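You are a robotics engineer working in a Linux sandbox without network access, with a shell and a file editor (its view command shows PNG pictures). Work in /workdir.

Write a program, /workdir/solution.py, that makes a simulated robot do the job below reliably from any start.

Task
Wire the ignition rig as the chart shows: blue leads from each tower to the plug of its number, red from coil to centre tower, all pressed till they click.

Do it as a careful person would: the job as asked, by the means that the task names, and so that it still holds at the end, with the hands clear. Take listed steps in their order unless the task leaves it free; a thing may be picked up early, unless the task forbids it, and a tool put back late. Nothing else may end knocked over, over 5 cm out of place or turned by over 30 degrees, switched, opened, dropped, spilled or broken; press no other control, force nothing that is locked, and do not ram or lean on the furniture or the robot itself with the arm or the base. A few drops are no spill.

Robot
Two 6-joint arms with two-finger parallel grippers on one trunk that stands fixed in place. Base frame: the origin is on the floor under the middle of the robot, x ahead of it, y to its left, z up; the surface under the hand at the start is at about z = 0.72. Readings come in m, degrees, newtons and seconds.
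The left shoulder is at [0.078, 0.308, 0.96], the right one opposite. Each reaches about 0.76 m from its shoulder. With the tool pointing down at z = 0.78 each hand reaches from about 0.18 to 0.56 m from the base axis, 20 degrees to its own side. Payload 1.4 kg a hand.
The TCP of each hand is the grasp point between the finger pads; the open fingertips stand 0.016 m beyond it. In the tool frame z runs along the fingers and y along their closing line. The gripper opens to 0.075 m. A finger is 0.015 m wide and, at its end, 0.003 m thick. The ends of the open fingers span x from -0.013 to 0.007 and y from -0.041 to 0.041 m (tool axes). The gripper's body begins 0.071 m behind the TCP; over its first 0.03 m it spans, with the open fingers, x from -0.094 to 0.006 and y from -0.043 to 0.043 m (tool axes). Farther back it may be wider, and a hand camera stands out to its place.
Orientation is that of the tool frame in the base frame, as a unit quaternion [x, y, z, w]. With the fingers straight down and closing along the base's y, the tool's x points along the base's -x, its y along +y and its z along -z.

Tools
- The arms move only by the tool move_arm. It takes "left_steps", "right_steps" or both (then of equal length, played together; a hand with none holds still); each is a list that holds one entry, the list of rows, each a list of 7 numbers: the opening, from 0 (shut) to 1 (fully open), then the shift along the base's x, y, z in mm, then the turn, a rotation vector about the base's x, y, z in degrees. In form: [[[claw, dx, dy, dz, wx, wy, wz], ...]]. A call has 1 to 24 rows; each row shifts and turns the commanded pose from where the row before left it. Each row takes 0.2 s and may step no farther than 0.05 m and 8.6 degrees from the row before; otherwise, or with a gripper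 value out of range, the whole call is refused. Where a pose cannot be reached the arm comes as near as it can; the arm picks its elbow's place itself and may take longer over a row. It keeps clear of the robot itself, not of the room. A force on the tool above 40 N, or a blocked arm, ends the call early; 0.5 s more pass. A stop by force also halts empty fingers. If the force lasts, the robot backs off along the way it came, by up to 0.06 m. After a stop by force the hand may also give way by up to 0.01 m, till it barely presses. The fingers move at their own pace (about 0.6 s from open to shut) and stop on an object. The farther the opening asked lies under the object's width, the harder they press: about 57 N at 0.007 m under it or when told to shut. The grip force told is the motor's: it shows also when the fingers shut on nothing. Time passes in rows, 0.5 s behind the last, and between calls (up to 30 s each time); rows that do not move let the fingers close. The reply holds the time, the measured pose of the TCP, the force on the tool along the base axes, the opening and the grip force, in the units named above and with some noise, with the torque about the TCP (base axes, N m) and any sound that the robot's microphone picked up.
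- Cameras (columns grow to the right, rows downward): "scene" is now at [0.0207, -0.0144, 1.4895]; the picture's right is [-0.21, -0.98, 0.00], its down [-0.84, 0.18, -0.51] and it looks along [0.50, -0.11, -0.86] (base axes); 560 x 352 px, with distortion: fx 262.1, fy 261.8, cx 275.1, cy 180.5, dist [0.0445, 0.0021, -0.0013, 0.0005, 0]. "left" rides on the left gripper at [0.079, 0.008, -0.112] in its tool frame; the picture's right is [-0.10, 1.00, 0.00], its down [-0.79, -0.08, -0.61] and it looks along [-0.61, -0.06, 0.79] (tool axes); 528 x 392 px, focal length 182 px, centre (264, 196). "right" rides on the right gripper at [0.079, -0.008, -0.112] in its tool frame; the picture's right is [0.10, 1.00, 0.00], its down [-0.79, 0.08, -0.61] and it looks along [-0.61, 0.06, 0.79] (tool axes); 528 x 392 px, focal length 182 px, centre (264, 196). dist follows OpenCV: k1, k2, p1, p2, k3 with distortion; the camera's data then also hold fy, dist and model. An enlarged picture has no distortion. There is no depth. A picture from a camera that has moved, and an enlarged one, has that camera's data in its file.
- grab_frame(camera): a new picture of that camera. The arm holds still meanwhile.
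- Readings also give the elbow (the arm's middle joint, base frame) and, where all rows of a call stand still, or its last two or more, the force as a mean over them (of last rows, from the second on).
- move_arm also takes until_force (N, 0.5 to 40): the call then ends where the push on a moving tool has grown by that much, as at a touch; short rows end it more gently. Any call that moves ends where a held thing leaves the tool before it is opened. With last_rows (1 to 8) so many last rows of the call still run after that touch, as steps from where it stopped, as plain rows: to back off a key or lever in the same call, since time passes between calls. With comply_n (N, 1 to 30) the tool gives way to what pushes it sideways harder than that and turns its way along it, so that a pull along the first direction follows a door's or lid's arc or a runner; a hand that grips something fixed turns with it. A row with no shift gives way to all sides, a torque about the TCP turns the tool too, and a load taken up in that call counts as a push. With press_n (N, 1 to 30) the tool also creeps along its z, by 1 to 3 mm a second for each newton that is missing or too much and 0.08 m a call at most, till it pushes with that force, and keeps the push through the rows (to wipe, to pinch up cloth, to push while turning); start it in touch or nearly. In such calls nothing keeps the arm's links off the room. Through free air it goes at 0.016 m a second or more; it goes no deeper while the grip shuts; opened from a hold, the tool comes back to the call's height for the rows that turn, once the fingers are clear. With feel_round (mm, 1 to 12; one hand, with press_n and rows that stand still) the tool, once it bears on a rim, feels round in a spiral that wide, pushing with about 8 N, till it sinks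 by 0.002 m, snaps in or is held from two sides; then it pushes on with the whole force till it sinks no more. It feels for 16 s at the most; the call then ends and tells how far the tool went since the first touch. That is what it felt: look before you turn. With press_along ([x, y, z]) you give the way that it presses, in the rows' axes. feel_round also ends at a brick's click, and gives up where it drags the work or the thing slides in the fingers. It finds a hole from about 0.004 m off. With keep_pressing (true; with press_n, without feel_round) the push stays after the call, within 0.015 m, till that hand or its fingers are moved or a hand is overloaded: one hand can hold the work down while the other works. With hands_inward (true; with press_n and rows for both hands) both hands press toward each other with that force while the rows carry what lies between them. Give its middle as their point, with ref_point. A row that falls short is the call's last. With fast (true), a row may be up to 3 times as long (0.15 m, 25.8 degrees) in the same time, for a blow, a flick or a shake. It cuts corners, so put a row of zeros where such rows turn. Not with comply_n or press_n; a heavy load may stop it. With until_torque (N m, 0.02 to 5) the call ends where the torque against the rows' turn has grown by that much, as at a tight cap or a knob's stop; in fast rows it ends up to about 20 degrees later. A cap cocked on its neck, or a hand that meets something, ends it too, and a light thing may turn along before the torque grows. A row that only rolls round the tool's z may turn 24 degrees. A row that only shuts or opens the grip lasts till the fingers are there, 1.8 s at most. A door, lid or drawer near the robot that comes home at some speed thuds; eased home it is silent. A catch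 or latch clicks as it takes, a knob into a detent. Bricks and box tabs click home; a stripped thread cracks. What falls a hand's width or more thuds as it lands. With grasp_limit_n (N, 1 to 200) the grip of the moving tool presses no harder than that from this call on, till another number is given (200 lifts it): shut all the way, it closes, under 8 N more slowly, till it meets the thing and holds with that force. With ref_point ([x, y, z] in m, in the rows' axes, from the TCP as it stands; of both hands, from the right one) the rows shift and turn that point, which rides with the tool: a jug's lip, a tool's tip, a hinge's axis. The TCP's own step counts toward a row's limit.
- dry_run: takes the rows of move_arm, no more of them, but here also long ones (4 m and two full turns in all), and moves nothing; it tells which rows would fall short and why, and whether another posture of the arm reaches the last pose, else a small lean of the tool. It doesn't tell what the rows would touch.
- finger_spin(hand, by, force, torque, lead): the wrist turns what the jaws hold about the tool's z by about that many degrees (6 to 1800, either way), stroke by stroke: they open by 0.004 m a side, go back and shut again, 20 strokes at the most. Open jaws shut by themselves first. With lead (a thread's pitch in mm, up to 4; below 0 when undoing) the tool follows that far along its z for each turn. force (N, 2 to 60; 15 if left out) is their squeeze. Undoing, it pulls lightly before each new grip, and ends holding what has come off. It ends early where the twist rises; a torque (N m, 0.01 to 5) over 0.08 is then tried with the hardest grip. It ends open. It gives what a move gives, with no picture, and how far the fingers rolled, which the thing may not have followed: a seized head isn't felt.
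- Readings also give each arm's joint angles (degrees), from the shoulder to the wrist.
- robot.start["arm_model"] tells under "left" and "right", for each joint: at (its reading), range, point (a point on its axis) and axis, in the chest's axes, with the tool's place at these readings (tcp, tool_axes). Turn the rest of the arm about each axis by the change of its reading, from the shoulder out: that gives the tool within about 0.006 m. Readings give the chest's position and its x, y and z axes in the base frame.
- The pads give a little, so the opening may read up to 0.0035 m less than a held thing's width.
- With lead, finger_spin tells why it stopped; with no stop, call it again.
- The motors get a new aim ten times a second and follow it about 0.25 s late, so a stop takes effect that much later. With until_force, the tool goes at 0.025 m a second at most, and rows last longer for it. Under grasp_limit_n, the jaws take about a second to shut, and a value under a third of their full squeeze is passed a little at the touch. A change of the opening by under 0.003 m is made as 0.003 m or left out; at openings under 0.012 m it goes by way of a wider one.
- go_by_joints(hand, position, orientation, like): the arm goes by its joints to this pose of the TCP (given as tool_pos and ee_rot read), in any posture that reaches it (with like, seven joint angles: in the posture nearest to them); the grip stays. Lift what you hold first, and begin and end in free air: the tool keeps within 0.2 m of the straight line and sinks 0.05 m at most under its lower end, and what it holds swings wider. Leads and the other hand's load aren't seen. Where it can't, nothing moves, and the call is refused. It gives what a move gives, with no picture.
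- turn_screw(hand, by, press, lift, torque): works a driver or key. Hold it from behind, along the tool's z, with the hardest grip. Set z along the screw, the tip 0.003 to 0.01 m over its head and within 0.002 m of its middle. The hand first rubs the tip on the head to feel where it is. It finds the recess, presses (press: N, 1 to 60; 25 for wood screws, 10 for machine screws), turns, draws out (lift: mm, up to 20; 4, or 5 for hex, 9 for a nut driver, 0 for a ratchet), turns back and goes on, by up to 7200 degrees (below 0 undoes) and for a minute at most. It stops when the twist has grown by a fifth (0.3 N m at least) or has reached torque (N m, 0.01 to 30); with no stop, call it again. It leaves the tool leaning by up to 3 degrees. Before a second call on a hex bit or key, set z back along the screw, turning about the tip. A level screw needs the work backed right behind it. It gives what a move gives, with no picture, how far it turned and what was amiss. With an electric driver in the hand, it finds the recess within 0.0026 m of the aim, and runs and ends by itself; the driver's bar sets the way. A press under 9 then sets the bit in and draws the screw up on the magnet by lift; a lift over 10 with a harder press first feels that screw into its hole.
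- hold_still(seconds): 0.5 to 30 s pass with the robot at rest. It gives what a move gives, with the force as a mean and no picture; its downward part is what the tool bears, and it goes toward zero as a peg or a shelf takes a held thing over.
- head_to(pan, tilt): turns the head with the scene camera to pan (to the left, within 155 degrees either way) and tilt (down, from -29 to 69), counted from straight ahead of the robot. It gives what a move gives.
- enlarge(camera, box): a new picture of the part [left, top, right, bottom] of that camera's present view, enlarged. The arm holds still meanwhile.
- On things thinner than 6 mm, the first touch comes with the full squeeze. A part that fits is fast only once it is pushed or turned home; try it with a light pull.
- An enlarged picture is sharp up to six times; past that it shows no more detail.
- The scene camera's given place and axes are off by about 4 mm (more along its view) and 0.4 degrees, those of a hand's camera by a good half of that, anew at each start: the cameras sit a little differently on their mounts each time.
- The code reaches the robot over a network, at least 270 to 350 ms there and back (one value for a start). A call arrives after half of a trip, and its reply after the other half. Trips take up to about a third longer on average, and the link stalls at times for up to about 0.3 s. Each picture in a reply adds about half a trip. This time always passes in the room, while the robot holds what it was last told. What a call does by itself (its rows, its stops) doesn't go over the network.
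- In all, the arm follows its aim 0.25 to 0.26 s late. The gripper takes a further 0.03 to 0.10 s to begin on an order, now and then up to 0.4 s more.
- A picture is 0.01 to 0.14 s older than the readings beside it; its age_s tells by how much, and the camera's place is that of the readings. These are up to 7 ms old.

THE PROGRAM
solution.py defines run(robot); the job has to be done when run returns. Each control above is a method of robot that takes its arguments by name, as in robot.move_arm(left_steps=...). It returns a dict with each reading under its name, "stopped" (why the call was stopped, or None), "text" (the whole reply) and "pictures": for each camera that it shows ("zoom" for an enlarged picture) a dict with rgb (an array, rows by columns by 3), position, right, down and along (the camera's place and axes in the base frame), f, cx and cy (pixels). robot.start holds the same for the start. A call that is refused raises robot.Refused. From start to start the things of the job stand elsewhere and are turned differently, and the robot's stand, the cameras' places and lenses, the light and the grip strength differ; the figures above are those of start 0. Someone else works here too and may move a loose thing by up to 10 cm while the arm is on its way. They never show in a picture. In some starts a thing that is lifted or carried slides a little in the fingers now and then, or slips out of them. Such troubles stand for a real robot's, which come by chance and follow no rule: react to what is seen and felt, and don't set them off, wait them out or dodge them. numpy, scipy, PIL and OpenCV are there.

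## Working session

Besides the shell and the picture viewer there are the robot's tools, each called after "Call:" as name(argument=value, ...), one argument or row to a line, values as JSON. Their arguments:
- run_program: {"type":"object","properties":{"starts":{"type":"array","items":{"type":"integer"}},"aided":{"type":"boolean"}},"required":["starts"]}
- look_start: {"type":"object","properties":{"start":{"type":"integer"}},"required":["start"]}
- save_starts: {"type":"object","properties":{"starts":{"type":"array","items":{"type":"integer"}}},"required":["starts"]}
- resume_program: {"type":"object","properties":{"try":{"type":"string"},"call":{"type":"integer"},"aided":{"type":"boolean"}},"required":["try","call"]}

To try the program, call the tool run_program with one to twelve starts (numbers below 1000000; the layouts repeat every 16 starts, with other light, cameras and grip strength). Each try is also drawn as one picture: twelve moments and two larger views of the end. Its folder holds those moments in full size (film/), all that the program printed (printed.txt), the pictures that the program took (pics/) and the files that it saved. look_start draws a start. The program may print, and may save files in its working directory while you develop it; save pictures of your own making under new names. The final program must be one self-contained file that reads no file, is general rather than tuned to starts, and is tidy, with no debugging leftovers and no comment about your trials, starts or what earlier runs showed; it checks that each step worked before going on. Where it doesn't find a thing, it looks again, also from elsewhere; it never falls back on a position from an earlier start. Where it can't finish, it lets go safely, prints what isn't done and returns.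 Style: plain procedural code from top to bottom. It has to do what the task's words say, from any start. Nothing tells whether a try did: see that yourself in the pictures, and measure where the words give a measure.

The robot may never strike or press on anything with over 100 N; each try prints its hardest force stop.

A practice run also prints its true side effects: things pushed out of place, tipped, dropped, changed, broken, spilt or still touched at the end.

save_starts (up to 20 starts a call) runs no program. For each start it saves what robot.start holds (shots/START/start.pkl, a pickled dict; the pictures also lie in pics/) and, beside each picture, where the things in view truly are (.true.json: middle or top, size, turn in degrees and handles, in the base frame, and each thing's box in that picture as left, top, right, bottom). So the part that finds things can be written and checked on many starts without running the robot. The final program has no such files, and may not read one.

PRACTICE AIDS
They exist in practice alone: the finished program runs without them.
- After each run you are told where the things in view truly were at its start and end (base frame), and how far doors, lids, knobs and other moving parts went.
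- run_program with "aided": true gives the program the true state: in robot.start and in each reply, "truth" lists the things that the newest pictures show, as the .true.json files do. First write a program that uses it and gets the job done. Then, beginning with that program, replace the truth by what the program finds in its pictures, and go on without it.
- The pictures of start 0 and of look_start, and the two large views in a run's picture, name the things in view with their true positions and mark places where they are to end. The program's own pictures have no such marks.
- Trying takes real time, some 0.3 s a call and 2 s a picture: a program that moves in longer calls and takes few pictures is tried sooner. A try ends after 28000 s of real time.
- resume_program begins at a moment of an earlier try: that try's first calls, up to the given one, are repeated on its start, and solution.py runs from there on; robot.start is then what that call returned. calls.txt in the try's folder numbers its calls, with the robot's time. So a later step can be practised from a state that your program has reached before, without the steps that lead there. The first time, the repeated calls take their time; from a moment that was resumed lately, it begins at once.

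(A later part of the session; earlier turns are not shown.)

```bash
cd /workdir && cat src/p8_air.py src/p9_seat.py src/dev_tail.py src/e11.py
```

```text
# ---------------------------------------------------------------- taking the boots of a hanging lead

TAKE_OPENING = 0.04
STAND_OFF = 0.07
HANG = CABLE_LENGTH + 0.02


def hang_line(holder, q):
    """Top and bottom of the space in which a lead may hang from a hand."""
    top = forward(holder, q)[..., :3, 3]
    return top, top - HANG * UP


def hanging(holder):
    """The gaps that a lead hanging from a hand needs on a way."""
    def gaps(q):
        top, bottom = hang_line(holder, q[holder])
        return (np.minimum(bench_distance(bottom), trunk_distance(bottom)) - 0.04,
                sight_gap(top, bottom, *arm_balls(OTHER[holder], q[OTHER[holder]], FULL_OPENING)) - 0.09)
    return gaps


def off_table(points):
    """How much nearer to the table's edges or the chart the points are than a falling lead should be."""
    x, y, _ = np.moveaxis(to_rig(points), -1, 0)
    return np.maximum(np.abs(x - 0.04) - 0.07, 0) + np.maximum(np.abs(y - 0.05) - 0.23, 0)


def hoist(hand):
    """Draw a pinched lead up, as straight as the arm allows, until it hangs free."""
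    now, place = joints(hand), tool(hand)[:3, 3]
    q = now + S.random.normal(0, 0.4, (300, 6)) * [0, 0, 0, 1, 0.5, 0.5]
    tops = np.r_[place[:2], 1.08] + S.random.normal(0, 0.03, (300, 3)) * [1, 1, 0]
    q = reach_for(hand, q - [0, 0.4, 0.1, 0, 0, 0], tops)
    tops = forward(hand, q)[:, :3, 3]
    cost = (8 * norm(tops - np.r_[place[:2], 1.08]) + 4 * off_table(tops) + 0.3 * norm(q - now)
            + 20 * np.maximum(0.15 - np.minimum(joint_room(hand, q), q[:, 2] - 0.35), 0)
            + 50 * np.maximum(0.04 - room_gaps(hand, q, 0.0).min(-1), 0))
    return travel({hand: q[cost.argmin()]}, 0.07, lambda q: ())


def holding_cost(hand, T, q):
    """How poor a place and posture are for holding a lead up."""
    return 10 * off_table(T[:, :3, 3]) + 15 * np.maximum(0.2 - np.minimum(joint_room(hand, q), np.nan_to_num(q[:, 2]) - 0.35), 0)


def present(hand, variety):
    """Hold a lead high between the arms, with the fingers' narrow side toward the other hand."""
    s, count = SIDE[hand], 3000
    usual = np.array([0.44, 0.05 * s, 1.29, -0.8 * s, -0.3, -1.2 * s] if hand in S.held else [0.42, 0.03 * s, 1.21, -1.2 * s, -0.35, -1.4 * s])
    usual = usual + variety * S.random.normal(size=6) * [0.02, 0.02, 0.0, 0.4, 0.2, 0.4]
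    change = S.random.normal(size=(count, 6)) * [0.04, 0.04, 0.01, 0.15, 0.15, 0.15]
    p = usual + change
    T = pose(turn(2, p[:, 3]) @ turn(1, np.pi / 2 - p[:, 4]) @ turn(2, -p[:, 5]), p[:, :3])
    q = joints_for(hand, T)
    cost = holding_cost(hand, T, q) + norm(change * [3, 3, 15, 1, 1, 1]) ** 2
    return travel({hand: q[cost.argmin()]}, 0.12, hanging(hand))


def views_of_lead(holder, count):
    """Pictures of a hanging lead from the free hand's camera, at places far apart, and from the scene camera."""
    hand = OTHER[holder]
    top, bottom = hang_line(holder, joints(holder))
    middle = carry(tool(holder), [-0.06, 0, 0]) - 0.14 * UP if holder in S.held else top - 0.07 * UP
    ends = middle + 0.12 * np.vstack([np.eye(3), -np.eye(3)])
    options = viewing_poses(hand, middle, 0.33, 0.42, (-0.3, 0.5), 12000)
    options = options[sight_gap(middle + 0.05 * UP, middle - 0.15 * UP, *arm_balls(hand, options, FULL_OPENING)) > 0.16]
    eyes = unit((forward(hand, options) @ mount(hand))[:, :3, 3] - middle)
    visited, views = [unit(camera_now("scene")[:3, 3] - middle)], []
    for _ in range(count + 2):
        if len(views) == count or not len(options):
            break
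        novelty = np.min([norm(eyes - eye) for eye in visited], 0).clip(max=0.8)
        k = (novelty - 0.1 * norm(options - joints(hand))).argmax()
        visited.append(eyes[k])
        if travel({hand: options[k]}, extra=hanging(holder)):
            views.append(look(hand, ends, 0.04))
    return views[::-1] + [look("scene", ends, 0.04)]


def trace_from_hand(views, holder, colour):
    """The cable's parts from the holder's fingers outward; the pictures are shifted to agree on them."""
    T = tool(holder)
    if holder in S.held:
        T = T @ S.held[holder]
        start, ways = carry(T, TAIL_END), [-T[:3, 0]]
    else:
        start, ways = carry(T, [0, 0, 0.007]), [-T[:3, 0], T[:3, 0]]
    fans = [SIGHTS[SIGHTS @ way > 0.75] for way in ways]
    ridges = [ridge(view, colour) for view in views]
    steps = np.array([(x, y) for x in range(-6, 7) for y in range(-6, 7)]) * 0.0008
    for leeway in (0.002, 0.001, 0.0):
        widened = [image + np.float32([leeway * view.f / depth(view, start), 0]) for view, image in zip(views, ridges)]
        parts = [follow(views, widened, start, fan, CABLE_LENGTH + 2 * STEP) for fan in fans]
        for view, image in zip(views, ridges) if leeway else []:
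            shifts = steps @ view.T[:3, :2].T
            fit = cable_score([view], [image], np.vstack(parts) - shifts[:, None]).clip(-0.5).mean(1)
            view.T = shifted(view.T, shifts[(fit - 0.03 * (norm(shifts) / view.slack) ** 2).argmax()])
    return parts


def boot_at_end(views, colour, line):
    """The boot at the far end of a traced cable, or None."""
    if len(line) < 5:
        return None
    line = denser(np.vstack([line, line[-1] + np.outer([1, 2, 3], line[-1] - line[-3]) / 2]))[::2]
    k = np.arange(max(len(line) - 22, 4), len(line))
    ends = frame(line[k] - line[k - 4], np.array([0.3, 0.5, 0.8]), line[k])
    bends = rotation(np.vstack([np.zeros(3), 0.35 * heading(np.arange(6) * np.pi / 3)]))
    turns = (bends[:, None] @ turn(2, np.radians(np.arange(0, 360, 15))) @ turn(1, -np.pi / 2)).reshape(-1, 3, 3)
    poses = (ends[:, None] @ pose(turns, -turns @ TAIL_END)).reshape(-1, 4, 4)
    fits = [fit_boot(views, colour, start, np.r_[[0.003] * 3, [0.2] * 3]) for start in likely_boots(views, colour, poses, 3)]
    B, shares = max(fits, key=lambda fit: fit[1].sum())
    say('   boot', [f[1].round(2) for f in fits])
    return B if np.sort(shares)[-3:].mean() > 0.5 else None


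def second_lead_hangs(views, parts):
    """Whether another lead has come up with the one that is held."""
    for colour in ("blue", "red"):
        for line in trace_cables(views, colour, parts):
            gap = cKDTree(np.vstack(parts)).query(line)[0]
            if STEP * (sum(map(len, parts)) + (gap > 0.01).sum()) > 1.5 * CABLE_LENGTH and gap.min() < 0.03:
                if any(boot_at_end(views, colour, way) is not None for way in (line, line[::-1])):
                    return True
    return False


def lead_gap(hand, q, points):
    """Gap between an arm with its fingers ready and points of a lead, for each of several cases."""
    centres, radii = arm_balls(hand, q, TAKE_OPENING)
    square = dot(centres, centres)[:, :, None] + dot(points, points)[:, None] - 2 * centres @ np.swapaxes(points, 1, 2)
    return (np.sqrt(np.maximum(square, 0)) - radii[:, None]).min((1, 2))


def choose_take(holder, boots, points, grip_cost):
    """How to move the holding hand so that the other gets a boot: cost, the move, the boot and the grip."""
    hand, T, count = OTHER[holder], tool(holder), 5000
    tilts = S.random.normal(0, 0.4, (count, 3)) * [1, 1, 0] * (np.arange(count) % 3 == 0)[:, None]
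    yaws = S.random.normal(0, 1.0, count)
    places = [0.43, 0.0, 1.26 if holder in S.held else 1.22] + S.random.normal(size=(count, 3)) * [0.06, 0.08, 0.04]
    moves = pose(turn(2, yaws) @ rotation(tilts), places) @ pose(np.eye(3), -T[:3, 3])
    q = joints_for(holder, moves @ T)
    move_cost = holding_cost(holder, moves @ T, q) + 0.1 * np.abs(yaws) + (norm(tilts) > 0) * (1.5 + norm(tilts))
    usable = np.flatnonzero(move_cost < 4)[:900]
    moves, q, move_cost = moves[usable], q[usable], move_cost[usable]
    grips = np.argsort(grip_cost)[:45]
    best = (np.inf, None, None, None)
    for B in boots:
        takes = moves[:, None] @ B @ GRIPS[grips]
        near, far = joints_for(hand, takes), joints_for(hand, backed(takes, STAND_OFF))
        room = np.minimum(np.minimum(joint_room(hand, near), joint_room(hand, far) + 0.08), np.nan_to_num(near[..., 2]) - 0.4)
        cost = (move_cost[:, None] + grip_cost[grips] - grip_cost.min() + 30 * np.maximum(0.3 - room, 0) ** 2 + 99 * (room < 0.1)
                + 25 * np.maximum((1.0 if holder in S.held else 1.13) - takes[..., 2, 3], 0) + 10 * off_table(takes[..., :3, 3]))
        m, g = np.unravel_index(np.argsort(cost, None)[:500], cost.shape)
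        m, g = m[cost[m, g] < 50], g[cost[m, g] < 50]
        if not len(m):
            continue
        cost, others = cost[m, g], carry(moves[m], points[norm(points - carry(B, GRIP_POINT)) > 0.035])
        for postures in (near[m, g], far[m, g]):
            gap = arms_gap(hand, postures, TAKE_OPENING, q[m], 0.01)
            gap = np.minimum(gap, room_gaps(hand, postures, TAKE_OPENING).min(1))
            cost = cost + 60 * np.maximum(0.04 - gap, 0) + 99 * (gap < 0.012) + 100 * np.maximum(0.018 - lead_gap(hand, postures, others), 0)
        if cost.min() < best[0]:
            best = (cost.min(), moves[m[cost.argmin()]], B, GRIPS[grips[g[cost.argmin()]]])
    return best


def follow_boot(hand, colour, B, doubt):
    """Look at a hanging boot that should be near the pose B until it is found at rest. Gives its pose or None."""
    still = False
    for _ in range(5):
        views = boot_views(hand, B, 0.012 + 2 * doubt)
        spread = np.r_[[doubt] * 3, [0.06 + 10 * doubt] * 3]
        tries = S.random.normal(size=(4000, 6)) * spread
        start = likely_boots(views, colour, B @ pose(rotation(tries[:, 3:]), tries[:, :3]), 1)[0] if doubt > 0.004 else B
        found, shares = fit_boot(views, colour, start, np.minimum(spread, [0.003] * 3 + [0.15] * 3), 1.5 * spread)
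        keep('hand', views, found); d = inverse(B) @ found
        say('   follow', shares.round(2), (d[:3, 3] * 1000).round(1), np.degrees(rotvec(d[:3, :3])).round())
        if shares.max() > 0.4 and shares[0] > 0.2:
            moved = norm(carry(found, GRIP_POINT) - carry(B, GRIP_POINT))
            if moved < 0.002 or (still and moved < 0.004):
                return found
            B, doubt, still = found, np.clip(moved / 2, 0.003, 0.008), True
        else:
            doubt = min(1.5 * doubt, 0.015)
    return None


def holds_boot(hand):
    return 0.0072 < opening(hand) < 0.0135


def measure_grip(hand, colour, doubt):
    """Find anew how the boot sits in the fingers. Gives whether the pictures showed it there."""
    B = tool(hand) @ S.held[hand]
    views = boot_views(hand, B, 0.012)
    spread = doubt * np.array([1.0, 0.4, 1.0, 60, 60, 25])
    found, shares = fit_boot(views, colour, B, spread, 1.5 * spread)
    keep('hand', views, found); d = inverse(B) @ found
    say('   grip', hand, shares.round(2), (d[:3, 3] * 1000).round(1), np.degrees(rotvec(d[:3, :3])).round())
    if shares[0] > 0.35:
        S.held[hand] = inverse(tool(hand)) @ found
    return shares[0] > 0.35


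def let_go(hand, width, distance=0.05):
    """Open the fingers and draw them back."""
    S.held.pop(hand, None)
    set_grip(hand, width)
    T = tool(hand)
    for way in (backed(T, distance), shifted(backed(T, distance / 2), distance / 2 * UP), backed(T, distance / 2)):
        if joint_room(hand, joints_for(hand, way)) > 0:
            return not glide({hand: way}, 0.08)
    return False


def close_in(hand, colour, B, grip, doubt):
    """Bring the fingers round a hanging boot's tail, looking again on the way, and shut them."""
    for distance in (0.03, 0.0):
        B = follow_boot(hand, colour, B, doubt)
        if B is None or glide({hand: backed(B @ grip, distance)}, 0.06):
            return False
        settle(hand, backed(B @ grip, distance), tolerance=0.002 if distance else 0.001)
        doubt = 0.003
    set_grip(hand, 0.0)
    S.held[hand] = inverse(tool(hand)) @ B
    say('closed', opening(hand))
    return holds_boot(hand) and measure_grip(hand, colour, 0.003)


def take_boot(holder, colour, plan):
    """Get the free hand a boot of the lead that hangs from the holder. Gives what went wrong, or None."""
    hand = OTHER[holder]
    grip_cost = grip_costs(plan, hand)
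    S.claw[hand] = TAKE_OPENING
    present(holder, 0.0)
    for attempt in range(7):
        if not (holds_boot(holder) if holder in S.held else holds_cable(holder)):
            return "lost"
        views = views_of_lead(holder, 3)
        keep('air', views, holder, colour)
        parts = trace_from_hand(views, holder, colour)
        if second_lead_hangs(views, parts):
            return "tangled"
        boots = [B for B in (boot_at_end(views, colour, line) for line in parts) if B is not None]
        points = np.vstack(parts + [carry(B, np.outer([-0.3, 0.3, 1], PIN_TIP)) for B in boots])
        cost, move, B, grip = choose_take(holder, boots, points, grip_cost)
        say('take', [6 * len(p) - 6 for p in parts], len(boots), 'cost %.1f' % cost)
        if cost > 3.0 + attempt:
            present(holder, 1.0)
            continue
        T, carried = move @ tool(holder), carry(inverse(tool(holder)), points)
        say('   move', np.degrees(rotvec(move[:3, :3])).round(), T[:3, 3], 'boot', (move @ B)[:3, 3], 'grip', np.degrees(rotvec(grip[:3, :3])).round())
        goals = {holder: joints_for(holder, T), hand: joints_for(hand, backed(move @ B @ grip, STAND_OFF))}
        B = inverse(tool(holder)) @ B
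        if not travel(goals, 0.12, lambda q: [lead_gap(hand, q[hand], carry(forward(holder, q[holder]), carried)) - 0.04]):
            continue
        if move[2, 2] < 0.98:
            continue
        wait(1.5)
        if close_in(hand, colour, tool(holder) @ B, grip, 0.008):
            plan.grip[hand] = inverse(S.held[hand])
            say('plan cost', heading_costs(plan).min(), grip_cost.min())
            if heading_costs(plan).min() < grip_cost.min() + cost + 2.5 + attempt:
                return None
        plan.grip.pop(hand, None)
        let_go(hand, TAKE_OPENING, STAND_OFF)
    return "no grip"


# ---------------------------------------------------------------- pressing the boots in

PIN_LENGTH = PIN_TIP[2] - BARREL_BASE
HOVER = 0.022


def slack(A, B):
    """How much farther apart two boots of a lead could be."""
    beyond = TAIL_END - [0.03, 0, 0]
    return CABLE_LENGTH - 0.1 - norm(carry(A, beyond) - carry(B, beyond))


def carrying(q):
    """The gaps that the held boots and their cable need on a way."""
    boots = [forward(hand, q[hand]) @ held for hand, held in S.held.items()]
    gaps = [bench_distance(carry(B, PIN_TIP)) - 0.025 for B in boots]
    if len(boots) == 2:
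        return gaps + [slack(*boots)]
    return gaps + [slack(boots[0], S.anchor)]


def over_socket(hand, name, tail_heading, height):
    """The tool's pose that has the pin's tip at a height over a socket."""
    return shifted(seated(name, tail_heading), (PIN_LENGTH + height) * UP) @ inverse(S.held[hand])


def waiting_posture(hand, own, busy):
    """Where a hand can wait with its boot while the other works at the pose busy: cost and joint angles."""
    other, count = OTHER[hand], 4000
    shifts = S.random.normal(size=(count, 3)) * [0.07, 0.07, 0.04] + [0, 0.05 * SIDE[hand], 0.07]
    turns = S.random.normal(0, 0.3, (count, 3))
    T = pose(rotation(turns) @ own[:3, :3], own[:3, 3] + shifts)
    q = joints_for(hand, T)
    seated_boot = shifted(busy @ S.held[other], -(HOVER + PIN_LENGTH) * UP)
    cost = (3 * norm(shifts) + 0.5 * norm(turns) + 60 * np.maximum(0.015 - slack(T @ S.held[hand], seated_boot), 0)
            + 20 * np.maximum(0.12 - np.minimum(joint_room(hand, q), np.nan_to_num(q[:, 2]) - 0.35), 0)
            + 60 * np.maximum(0.05 - bench_distance(carry(T @ S.held[hand], PIN_TIP)), 0))
    index = np.argsort(cost)[:900]
    index = index[cost[index] < 20]
    if not len(index):
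        return np.inf, None
    q, cost = q[index], cost[index]
    gaps = [room_gaps(hand, q, 0.01).min(1), strand_gap(hand, q, 0.01) + 0.015]
    for way in (busy, shifted(busy, -(HOVER + PIN_LENGTH) * UP), backed(shifted(busy, -HOVER * UP), 0.04)):
        posture = joints_for(other, way)
        if not np.isnan(posture).any():
            gaps.append(arms_gap(hand, q, 0.01, posture, RELEASE_OPENING))
    gap = np.min(gaps, 0)
    cost = cost + 80 * np.maximum(0.04 - gap, 0) + 99 * (gap < 0.01)
    return cost.min(), q[cost.argmin()]


def push(hand, aim, upright, force):
    """Aim the soft joints so that the pin is pushed straight down with a force. Gives the new aim."""
    tip = carry(S.held[hand], PIN_TIP)
    q = joints_for(hand, pose(upright, carry(read_pose(hand), tip) - upright @ tip))
    goal = forward(hand, q + force * yielding(hand, q, tip))
    if np.isnan(goal).any():
        return aim
    rows = 2 + int(norm(rotvec(goal[:3, :3] @ aim[:3, :3].T)) / 0.05)
    stopped = play({hand: list(between(aim, goal, np.arange(1, rows + 1) / rows)) + [goal] * 3}, aim)
    return read_pose(hand) if stopped else goal


def insert(hand, name, tail_heading, colour):
    """Find the socket's hole with the held boot's pin and press till it clicks. Gives what went wrong, or None."""
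    error = np.eye(4)

    def move_to(height, tolerance):
        T = error @ over_socket(hand, name, tail_heading, height)
        glide({hand: T}, 0.05)
        settle(hand, T, carry(S.held[hand], PIN_TIP), tolerance)

    def tip(): return ((carry(inverse(error) @ tool(hand) @ S.held[hand], PIN_TIP) - socket_place(name)) * 1000).round(1)

    for attempt in range(4):
        move_to(HOVER, 0.002)
        if not holds_boot(hand) or not measure_grip(hand, colour, 0.002):
            return "lost"
        view = look(hand, socket_place(name), 0.07)
        ok = register(view, 0.04, 2)
        keep('hover', view, look(hand, socket_place(name), 0.02), name)
        if ok:
            error = camera_now(hand) @ inverse(view.T)
        say('   hover', name, ok, ((carry(error, socket_place(name)) - socket_place(name)) * 1000).round(1))
        move_to(0.004, 0.0006)
        keep('low', boot_views(hand, tool(hand) @ S.held[hand], 0.012), tool(hand) @ S.held[hand])
        upright, clicks = read_pose(hand)[:3, :3], S.clicks
        say('   tip', tip())
        stay(hand, 12, press_along=[0, 0, -1], press_n=9, feel_round=4 + attempt)
        say('   felt', tip(), F(hand))
        if tip()[2] > -5.5:
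            continue
        aim = read_pose(hand)
        for force in (6, 10, 10, 14, 14, 18, 18, 22, 26, 30, 34):
            if S.clicks == clicks:
                aim = push(hand, aim, upright, force)
                say('   push', force, tip(), F(hand))
        push(hand, aim, upright, 0)
        say('   eased', tip(), F(hand))
        return None if S.clicks > clicks else "no click"
    return "no hole"


def seat_lead(plan, colour):
    """Press in both boots, which the two hands hold."""
    cost = heading_costs(plan)
    tails = dict(zip(SIDE, HEADINGS[list(np.unravel_index(cost.argmin(), cost.shape))]))
    hover = {hand: over_socket(hand, plan.socket[hand], tails[hand], HOVER) for hand in SIDE}
    waits = {hand: waiting_posture(hand, hover[hand], hover[OTHER[hand]]) for hand in SIDE}
    second = min(SIDE, key=lambda hand: waits[hand][0])
    first = OTHER[second]
    say('seat', plan.socket, {h: np.degrees(t).round() for h, t in tails.items()}, 'cost %.1f' % cost.min(), {h: round(w[0], 1) for h, w in waits.items()})
    if not travel({first: joints_for(first, shifted(hover[first], 0.02 * UP)), second: waits[second][1]}, 0.12, carrying):
        return "no way"
    for hand in (first, second):
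        name = plan.socket[hand]
        if hand == second and not travel({hand: joints_for(hand, shifted(hover[hand], 0.01 * UP))}, 0.1, carrying):
            return "no way"
        checkpoint(plan=plan, colour=colour, tails=tails, hand=hand)
        trouble = insert(hand, name, tails[hand], colour)
        if trouble:
            return trouble
        S.anchor = S.plugged[name] = seated(name, tails[hand])
        let_go(hand, RELEASE_OPENING)
        rest(hand)
    return None

# ================= development only
import pickle, os, time, sys, glob
np.set_printoptions(precision=4, suppress=True, linewidth=200)
_call = call
DEV = SimpleNamespace(n=0, log=[], t0=time.process_time())
def call(name, **arguments):
    r = _call(name, **arguments); DEV.n += 1
    DEV.log.append((DEV.n, name, arguments, {a: b for a, b in r.items() if a != 'pictures'}))
    if r.get('stopped'): say('STOP', r['stopped'][:110])
    known = ('left', 'right', 'time_s', 'chest', 'head', 'stopped', 'text', 'pictures', 'truth')
    extra = {a: b for a, b in r.items() if not a.startswith(known + ('stops so',)) and 'times' not in a and a != 'taken'}
    if extra: say(str(extra)[:200])
    if r.get('stopped') and 'blocked' in r['stopped']: keep('blocked')
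    return r
def say(*a):
    print('[%d %.0fs cpu%.0f]' % (DEV.n, S.last['time_s'], time.process_time() - DEV.t0), *a, flush=True, file=open('log.txt', 'a'))
def checkpoint(tag='', **more):
    d = {k: v for k, v in vars(S).items() if k != 'robot'}; d['last'] = {a: b for a, b in S.last.items() if a != 'pictures'}
    pickle.dump((d, more), open('ck_%04d%s.pkl' % (DEV.n, tag), 'wb')); say('checkpoint', tag)
def restore(robot, path):
    d, more = pickle.load(open(glob.glob('/workdir/runs/' + path + '*.pkl')[0], 'rb')); vars(S).update(d); S.robot = robot
    DEV.n = int(path.split('ck_')[1][:4])
    return more
def savelog(): pickle.dump(DEV.log, open('log.pkl', 'wb'))
def auto(robot):
    for f in sorted(glob.glob('/workdir/runs/*/ck_*.pkl'), reverse=True):
        d, more = pickle.load(open(f, 'rb'))
        if abs(d['last']['time_s'] - robot.start['time_s']) < 3 and all(np.allclose(d['last'][h + '_tool_pos'], robot.start[h + '_tool_pos'], atol=6e-4) for h in SIDE):
            vars(S).update(d); S.robot = robot; DEV.n = int(f.split('ck_')[1][:4]); print('restored', f)
            return more
    raise RuntimeError('no checkpoint')
def keep(tag, *things):
    def strip(x):
        if isinstance(x, (list, tuple)): return type(x)(strip(y) for y in x)
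        if isinstance(x, SimpleNamespace): return SimpleNamespace(**{k: v for k, v in vars(x).items() if k != 'colours'})
        return x
    st = {k: v for k, v in vars(S).items() if k not in ('robot', 'scene', 'hand_view')}; st['last'] = {a: b for a, b in S.last.items() if a != 'pictures'}
    pickle.dump((strip(things), st), open('keep_%04d_%s.pkl' % (DEV.n, tag), 'wb'))
def F(h): return np.array(S.last.get(h + '_mean force', S.last[h + '_force']))
def setup(robot):
    begin(robot)
    rest(*SIDE)
    say(find_rig(), S.calibration[:4]); find_chart(); say(np.round(S.chart, 3))
    choose_rests()
    for h in SIDE:
        say(calibrate_arm(h)); rest(h)
    checkpoint()
def one(names, y, colour):
    for _ in range(3):
        got = pick_from(carry(rig_pose(), [0.07, y, 0.725]), [0.2, 0.15], {colour: 0})
        say('pick', y, got)
        if got: break
    else: return 'no pick'
    h, colour = got
    hoist(h)
    plan = make_plan(names)
    checkpoint(h=h, colour=colour, plan=plan)
    r = take_boot(h, colour, plan); say('first', r)
    if r: return r
    let_go(h, TAKE_OPENING, STAND_OFF)
    checkpoint(h=h, colour=colour, plan=plan)
    r = take_boot(OTHER[h], colour, plan); say('second', r)
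    if r: return r
    checkpoint(h=h, colour=colour, plan=plan)
    r = seat_lead(plan, colour); say('seated', r)
    return r
def run(robot):
    setup(robot)
    k = int(S.last['time_s'] * 10)
    n = k % 6 + 1
    r = one(('tower %d' % n, 'plug %d' % n), 0.25 if (k // 6) % 2 else -0.25, 'blue')
    look('scene', carry(rig_pose(), LANDMARKS[:14]), 0.1)
```

```bash
cd /workdir && cat lib.py t20.py t17.py t21.py && ls runs/018*/keep* runs/019*/keep*air* | tr '\n' ' ' && df -h . | tail -1
```

```text
import pickle,glob,json,sys,time,os
for _f in sorted(glob.glob('/workdir/src/p[1-9]_*.py')): exec(compile(open(_f).read(),_f,'exec'))
np.set_printoptions(precision=4,suppress=True,linewidth=200)
def state(path):
    d,more=pickle.load(open(glob.glob('/workdir/runs/'+path+'*.pkl')[0],'rb')); vars(S).update(d); return more
def pic(f,cam):
    f=glob.glob('/workdir/runs/'+f+'*.png')[0]
    c=json.load(open(f[:-4]+'.json')); c['rgb']=cv2.imread(f)[...,::-1].copy(); return make_view(cam,c)
def draw_boot(view,T,k=2,half=0.04,size=400,im=None):
    pts,nr,sh=boot_outline(unit(T[:3,3]-view.T[:3,3])@T[:3,:3])
    c=project(view,T[:3,3]); k=size/(2*half*view.f/depth(view,T[:3,3]))
    M=np.array([[k,0,size/2-k*c[0]],[0,k,size/2-k*c[1]]])
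    im=cv2.warpAffine(view.rgb,M,(size,size),flags=cv2.INTER_CUBIC)
    im=(255*(im/255.)**0.7).astype(np.uint8)
    for p,cl in zip(project(view,carry(T,pts[sh])),OUTLINE_COLOUR[sh]):
        u=M@np.r_[p,1]; cv2.circle(im,(int(u[0]*8),int(u[1]*8)),9,[(0,255,0),(255,0,255),(255,255,0)][cl],-1,cv2.LINE_AA,3)
    return im
def sheet(ims,cols,out='/workdir/v/a.png',labels=None):
    h=max(i.shape[0] for i in ims); w=max(i.shape[1] for i in ims); rows=-(-len(ims)//cols)
    M=np.zeros((rows*h,cols*w,3),np.uint8)
    for n,i in enumerate(ims):
        i=i.copy()
        if labels: cv2.putText(i,str(labels[n]),(3,14),0,0.45,(255,255,0),1,cv2.LINE_AA)
        M[n//cols*h:n//cols*h+i.shape[0],n%cols*w:n%cols*w+i.shape[1]]=i
    cv2.imwrite(out,M[...,::-1])
PAL=[(255,255,0),(0,255,0),(255,0,255),(0,255,255),(255,128,0),(255,255,255),(128,255,128),(255,128,128),(0,0,0)]
def draw_lines(view,lines):
    im=view.rgb.copy()
    for n,l in enumerate(lines):
        u=project(view,l); cv2.polylines(im,[(u*8).astype(np.int32)],False,PAL[n%9],1,cv2.LINE_AA,3)
        for e in (0,-1): cv2.circle(im,tuple(u[e].astype(int)),3,PAL[n%9],1)
        cv2.putText(im,'%d'%(len(l)*6-6),tuple(u[len(u)//2].astype(int)+3),0,0.4,PAL[n%9],1,cv2.LINE_AA)
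    return im
def kept(f):
    things,st=pickle.load(open(f,'rb')); vars(S).update(st); return things
def keep(*a): pass
def say(*a): print(*a)
from lib import *
import lib
lib.say=lambda *a:None
lib.SOFT=float(sys.argv[1])
for r in sys.argv[2:]:
  for d in sorted(glob.glob(f'runs/{r}_start*')):
    o=[]
    for f in sorted(glob.glob(d+'/keep*air.pkl')):
        V,h,c=kept(f)[:3]
        P=trace_from_hand(V,h,c)
        o.append(f[-12:-8].lstrip('0')+':'+'/'.join('%d%s'%(6*len(p)-6,'' if boot_at_end(V,c,p) is None else '*') for p in P))
    print(d[5:],' '.join(o),flush=True)
from lib import *
ims=[];lab=[]
for a in sys.argv[2:]:
    s,n=a.split(':')
    f=glob.glob(f'runs/{sys.argv[1]}_start{s}/keep_{int(n):04d}_air.pkl')[0]
    V,h,c=kept(f)[:3]
    P=trace_from_hand(V,h,c)
    for v in (V+V)[:4]: ims.append(cv2.resize(draw_lines(v,P),(480,330))); lab.append(a+v.camera)
sheet(ims,4,labels=lab)
from lib import *
import lib
ims=[];lab=[]
for f in sorted(glob.glob('runs/01[89]_start*/keep_*pick.pkl'))[:16]:
    V,found,options=kept(f); t=time.time()
    L=[l for c in ('blue','red') for l in trace_cables(V,c)]
    ims.append(cv2.resize(draw_lines(V[0],L),(480,310))); lab.append(f[5:15]+' %.1fs'%(time.time()-t))
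sheet(ims,4,'v/b.png',labels=lab)
runs/018_start0/keep_0057_pick.pkl runs/018_start0/keep_0079_air.pkl runs/018_start1/keep_0057_pick.pkl runs/018_start1/keep_0078_air.pkl runs/018_start2/keep_0058_pick.pkl runs/018_start2/keep_0079_air.pkl runs/018_start3/keep_0060_pick.pkl runs/018_start3/keep_0080_air.pkl runs/018_start4/keep_0056_pick.pkl runs/018_start4/keep_0079_air.pkl runs/018_start5/keep_0058_pick.pkl runs/018_start5/keep_0082_air.pkl runs/018_start6/keep_0064_pick.pkl runs/018_start6/keep_0090_air.pkl runs/018_start7/keep_0071_pick.pkl runs/018_start7/keep_0091_air.pkl runs/019_start0/keep_0081_air.pkl runs/019_start0/keep_0089_air.pkl runs/019_start0/keep_0097_air.pkl runs/019_start0/keep_0106_air.pkl runs/019_start0/keep_0115_air.pkl runs/019_start0/keep_0123_air.pkl runs/019_start0/keep_0132_air.pkl runs/019_start1/keep_0077_air.pkl runs/019_start1/keep_0109_air.pkl runs/019_start1/keep_0118_air.pkl runs/019_start1/keep_0126_air.pkl runs/019_start1/keep_0134_air.pkl runs/019_start1/keep_0143_air.pkl runs/019_start1/keep_0145_air.pkl runs/019_start1/keep_0154_air.pkl runs/019_start2/keep_0078_air.pkl runs/019_start3/keep_0080_air.pkl runs/019_start3/keep_0088_air.pkl runs/019_start3/keep_0096_air.pkl runs/019_start3/keep_0121_air.pkl runs/019_start3/keep_0129_air.pkl runs/019_start3/keep_0137_air.pkl runs/019_start3/keep_0165_air.pkl runs/019_start4/keep_0076_air.pkl runs/019_start4/keep_0102_air.pkl runs/019_start4/keep_0110_air.pkl runs/019_start4/keep_0118_air.pkl runs/019_start4/keep_0126_air.pkl runs/019_start4/keep_0134_air.pkl runs/019_start4/keep_0142_air.pkl runs/019_start4/keep_0150_air.pkl runs/019_start7/keep_0082_air.pkl runs/019_start7/keep_0110_air.pkl runs/019_start7/keep_0119_air.pkl runs/019_start7/keep_0127_air.pkl runs/019_start7/keep_0135_air.pkl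 runs/019_start7/keep_0143_air.pkl runs/019_start7/keep_0152_air.pkl runs/019_start7/keep_0160_air.pkl /dev/vda        252G  2.8G   79G   4% /
```

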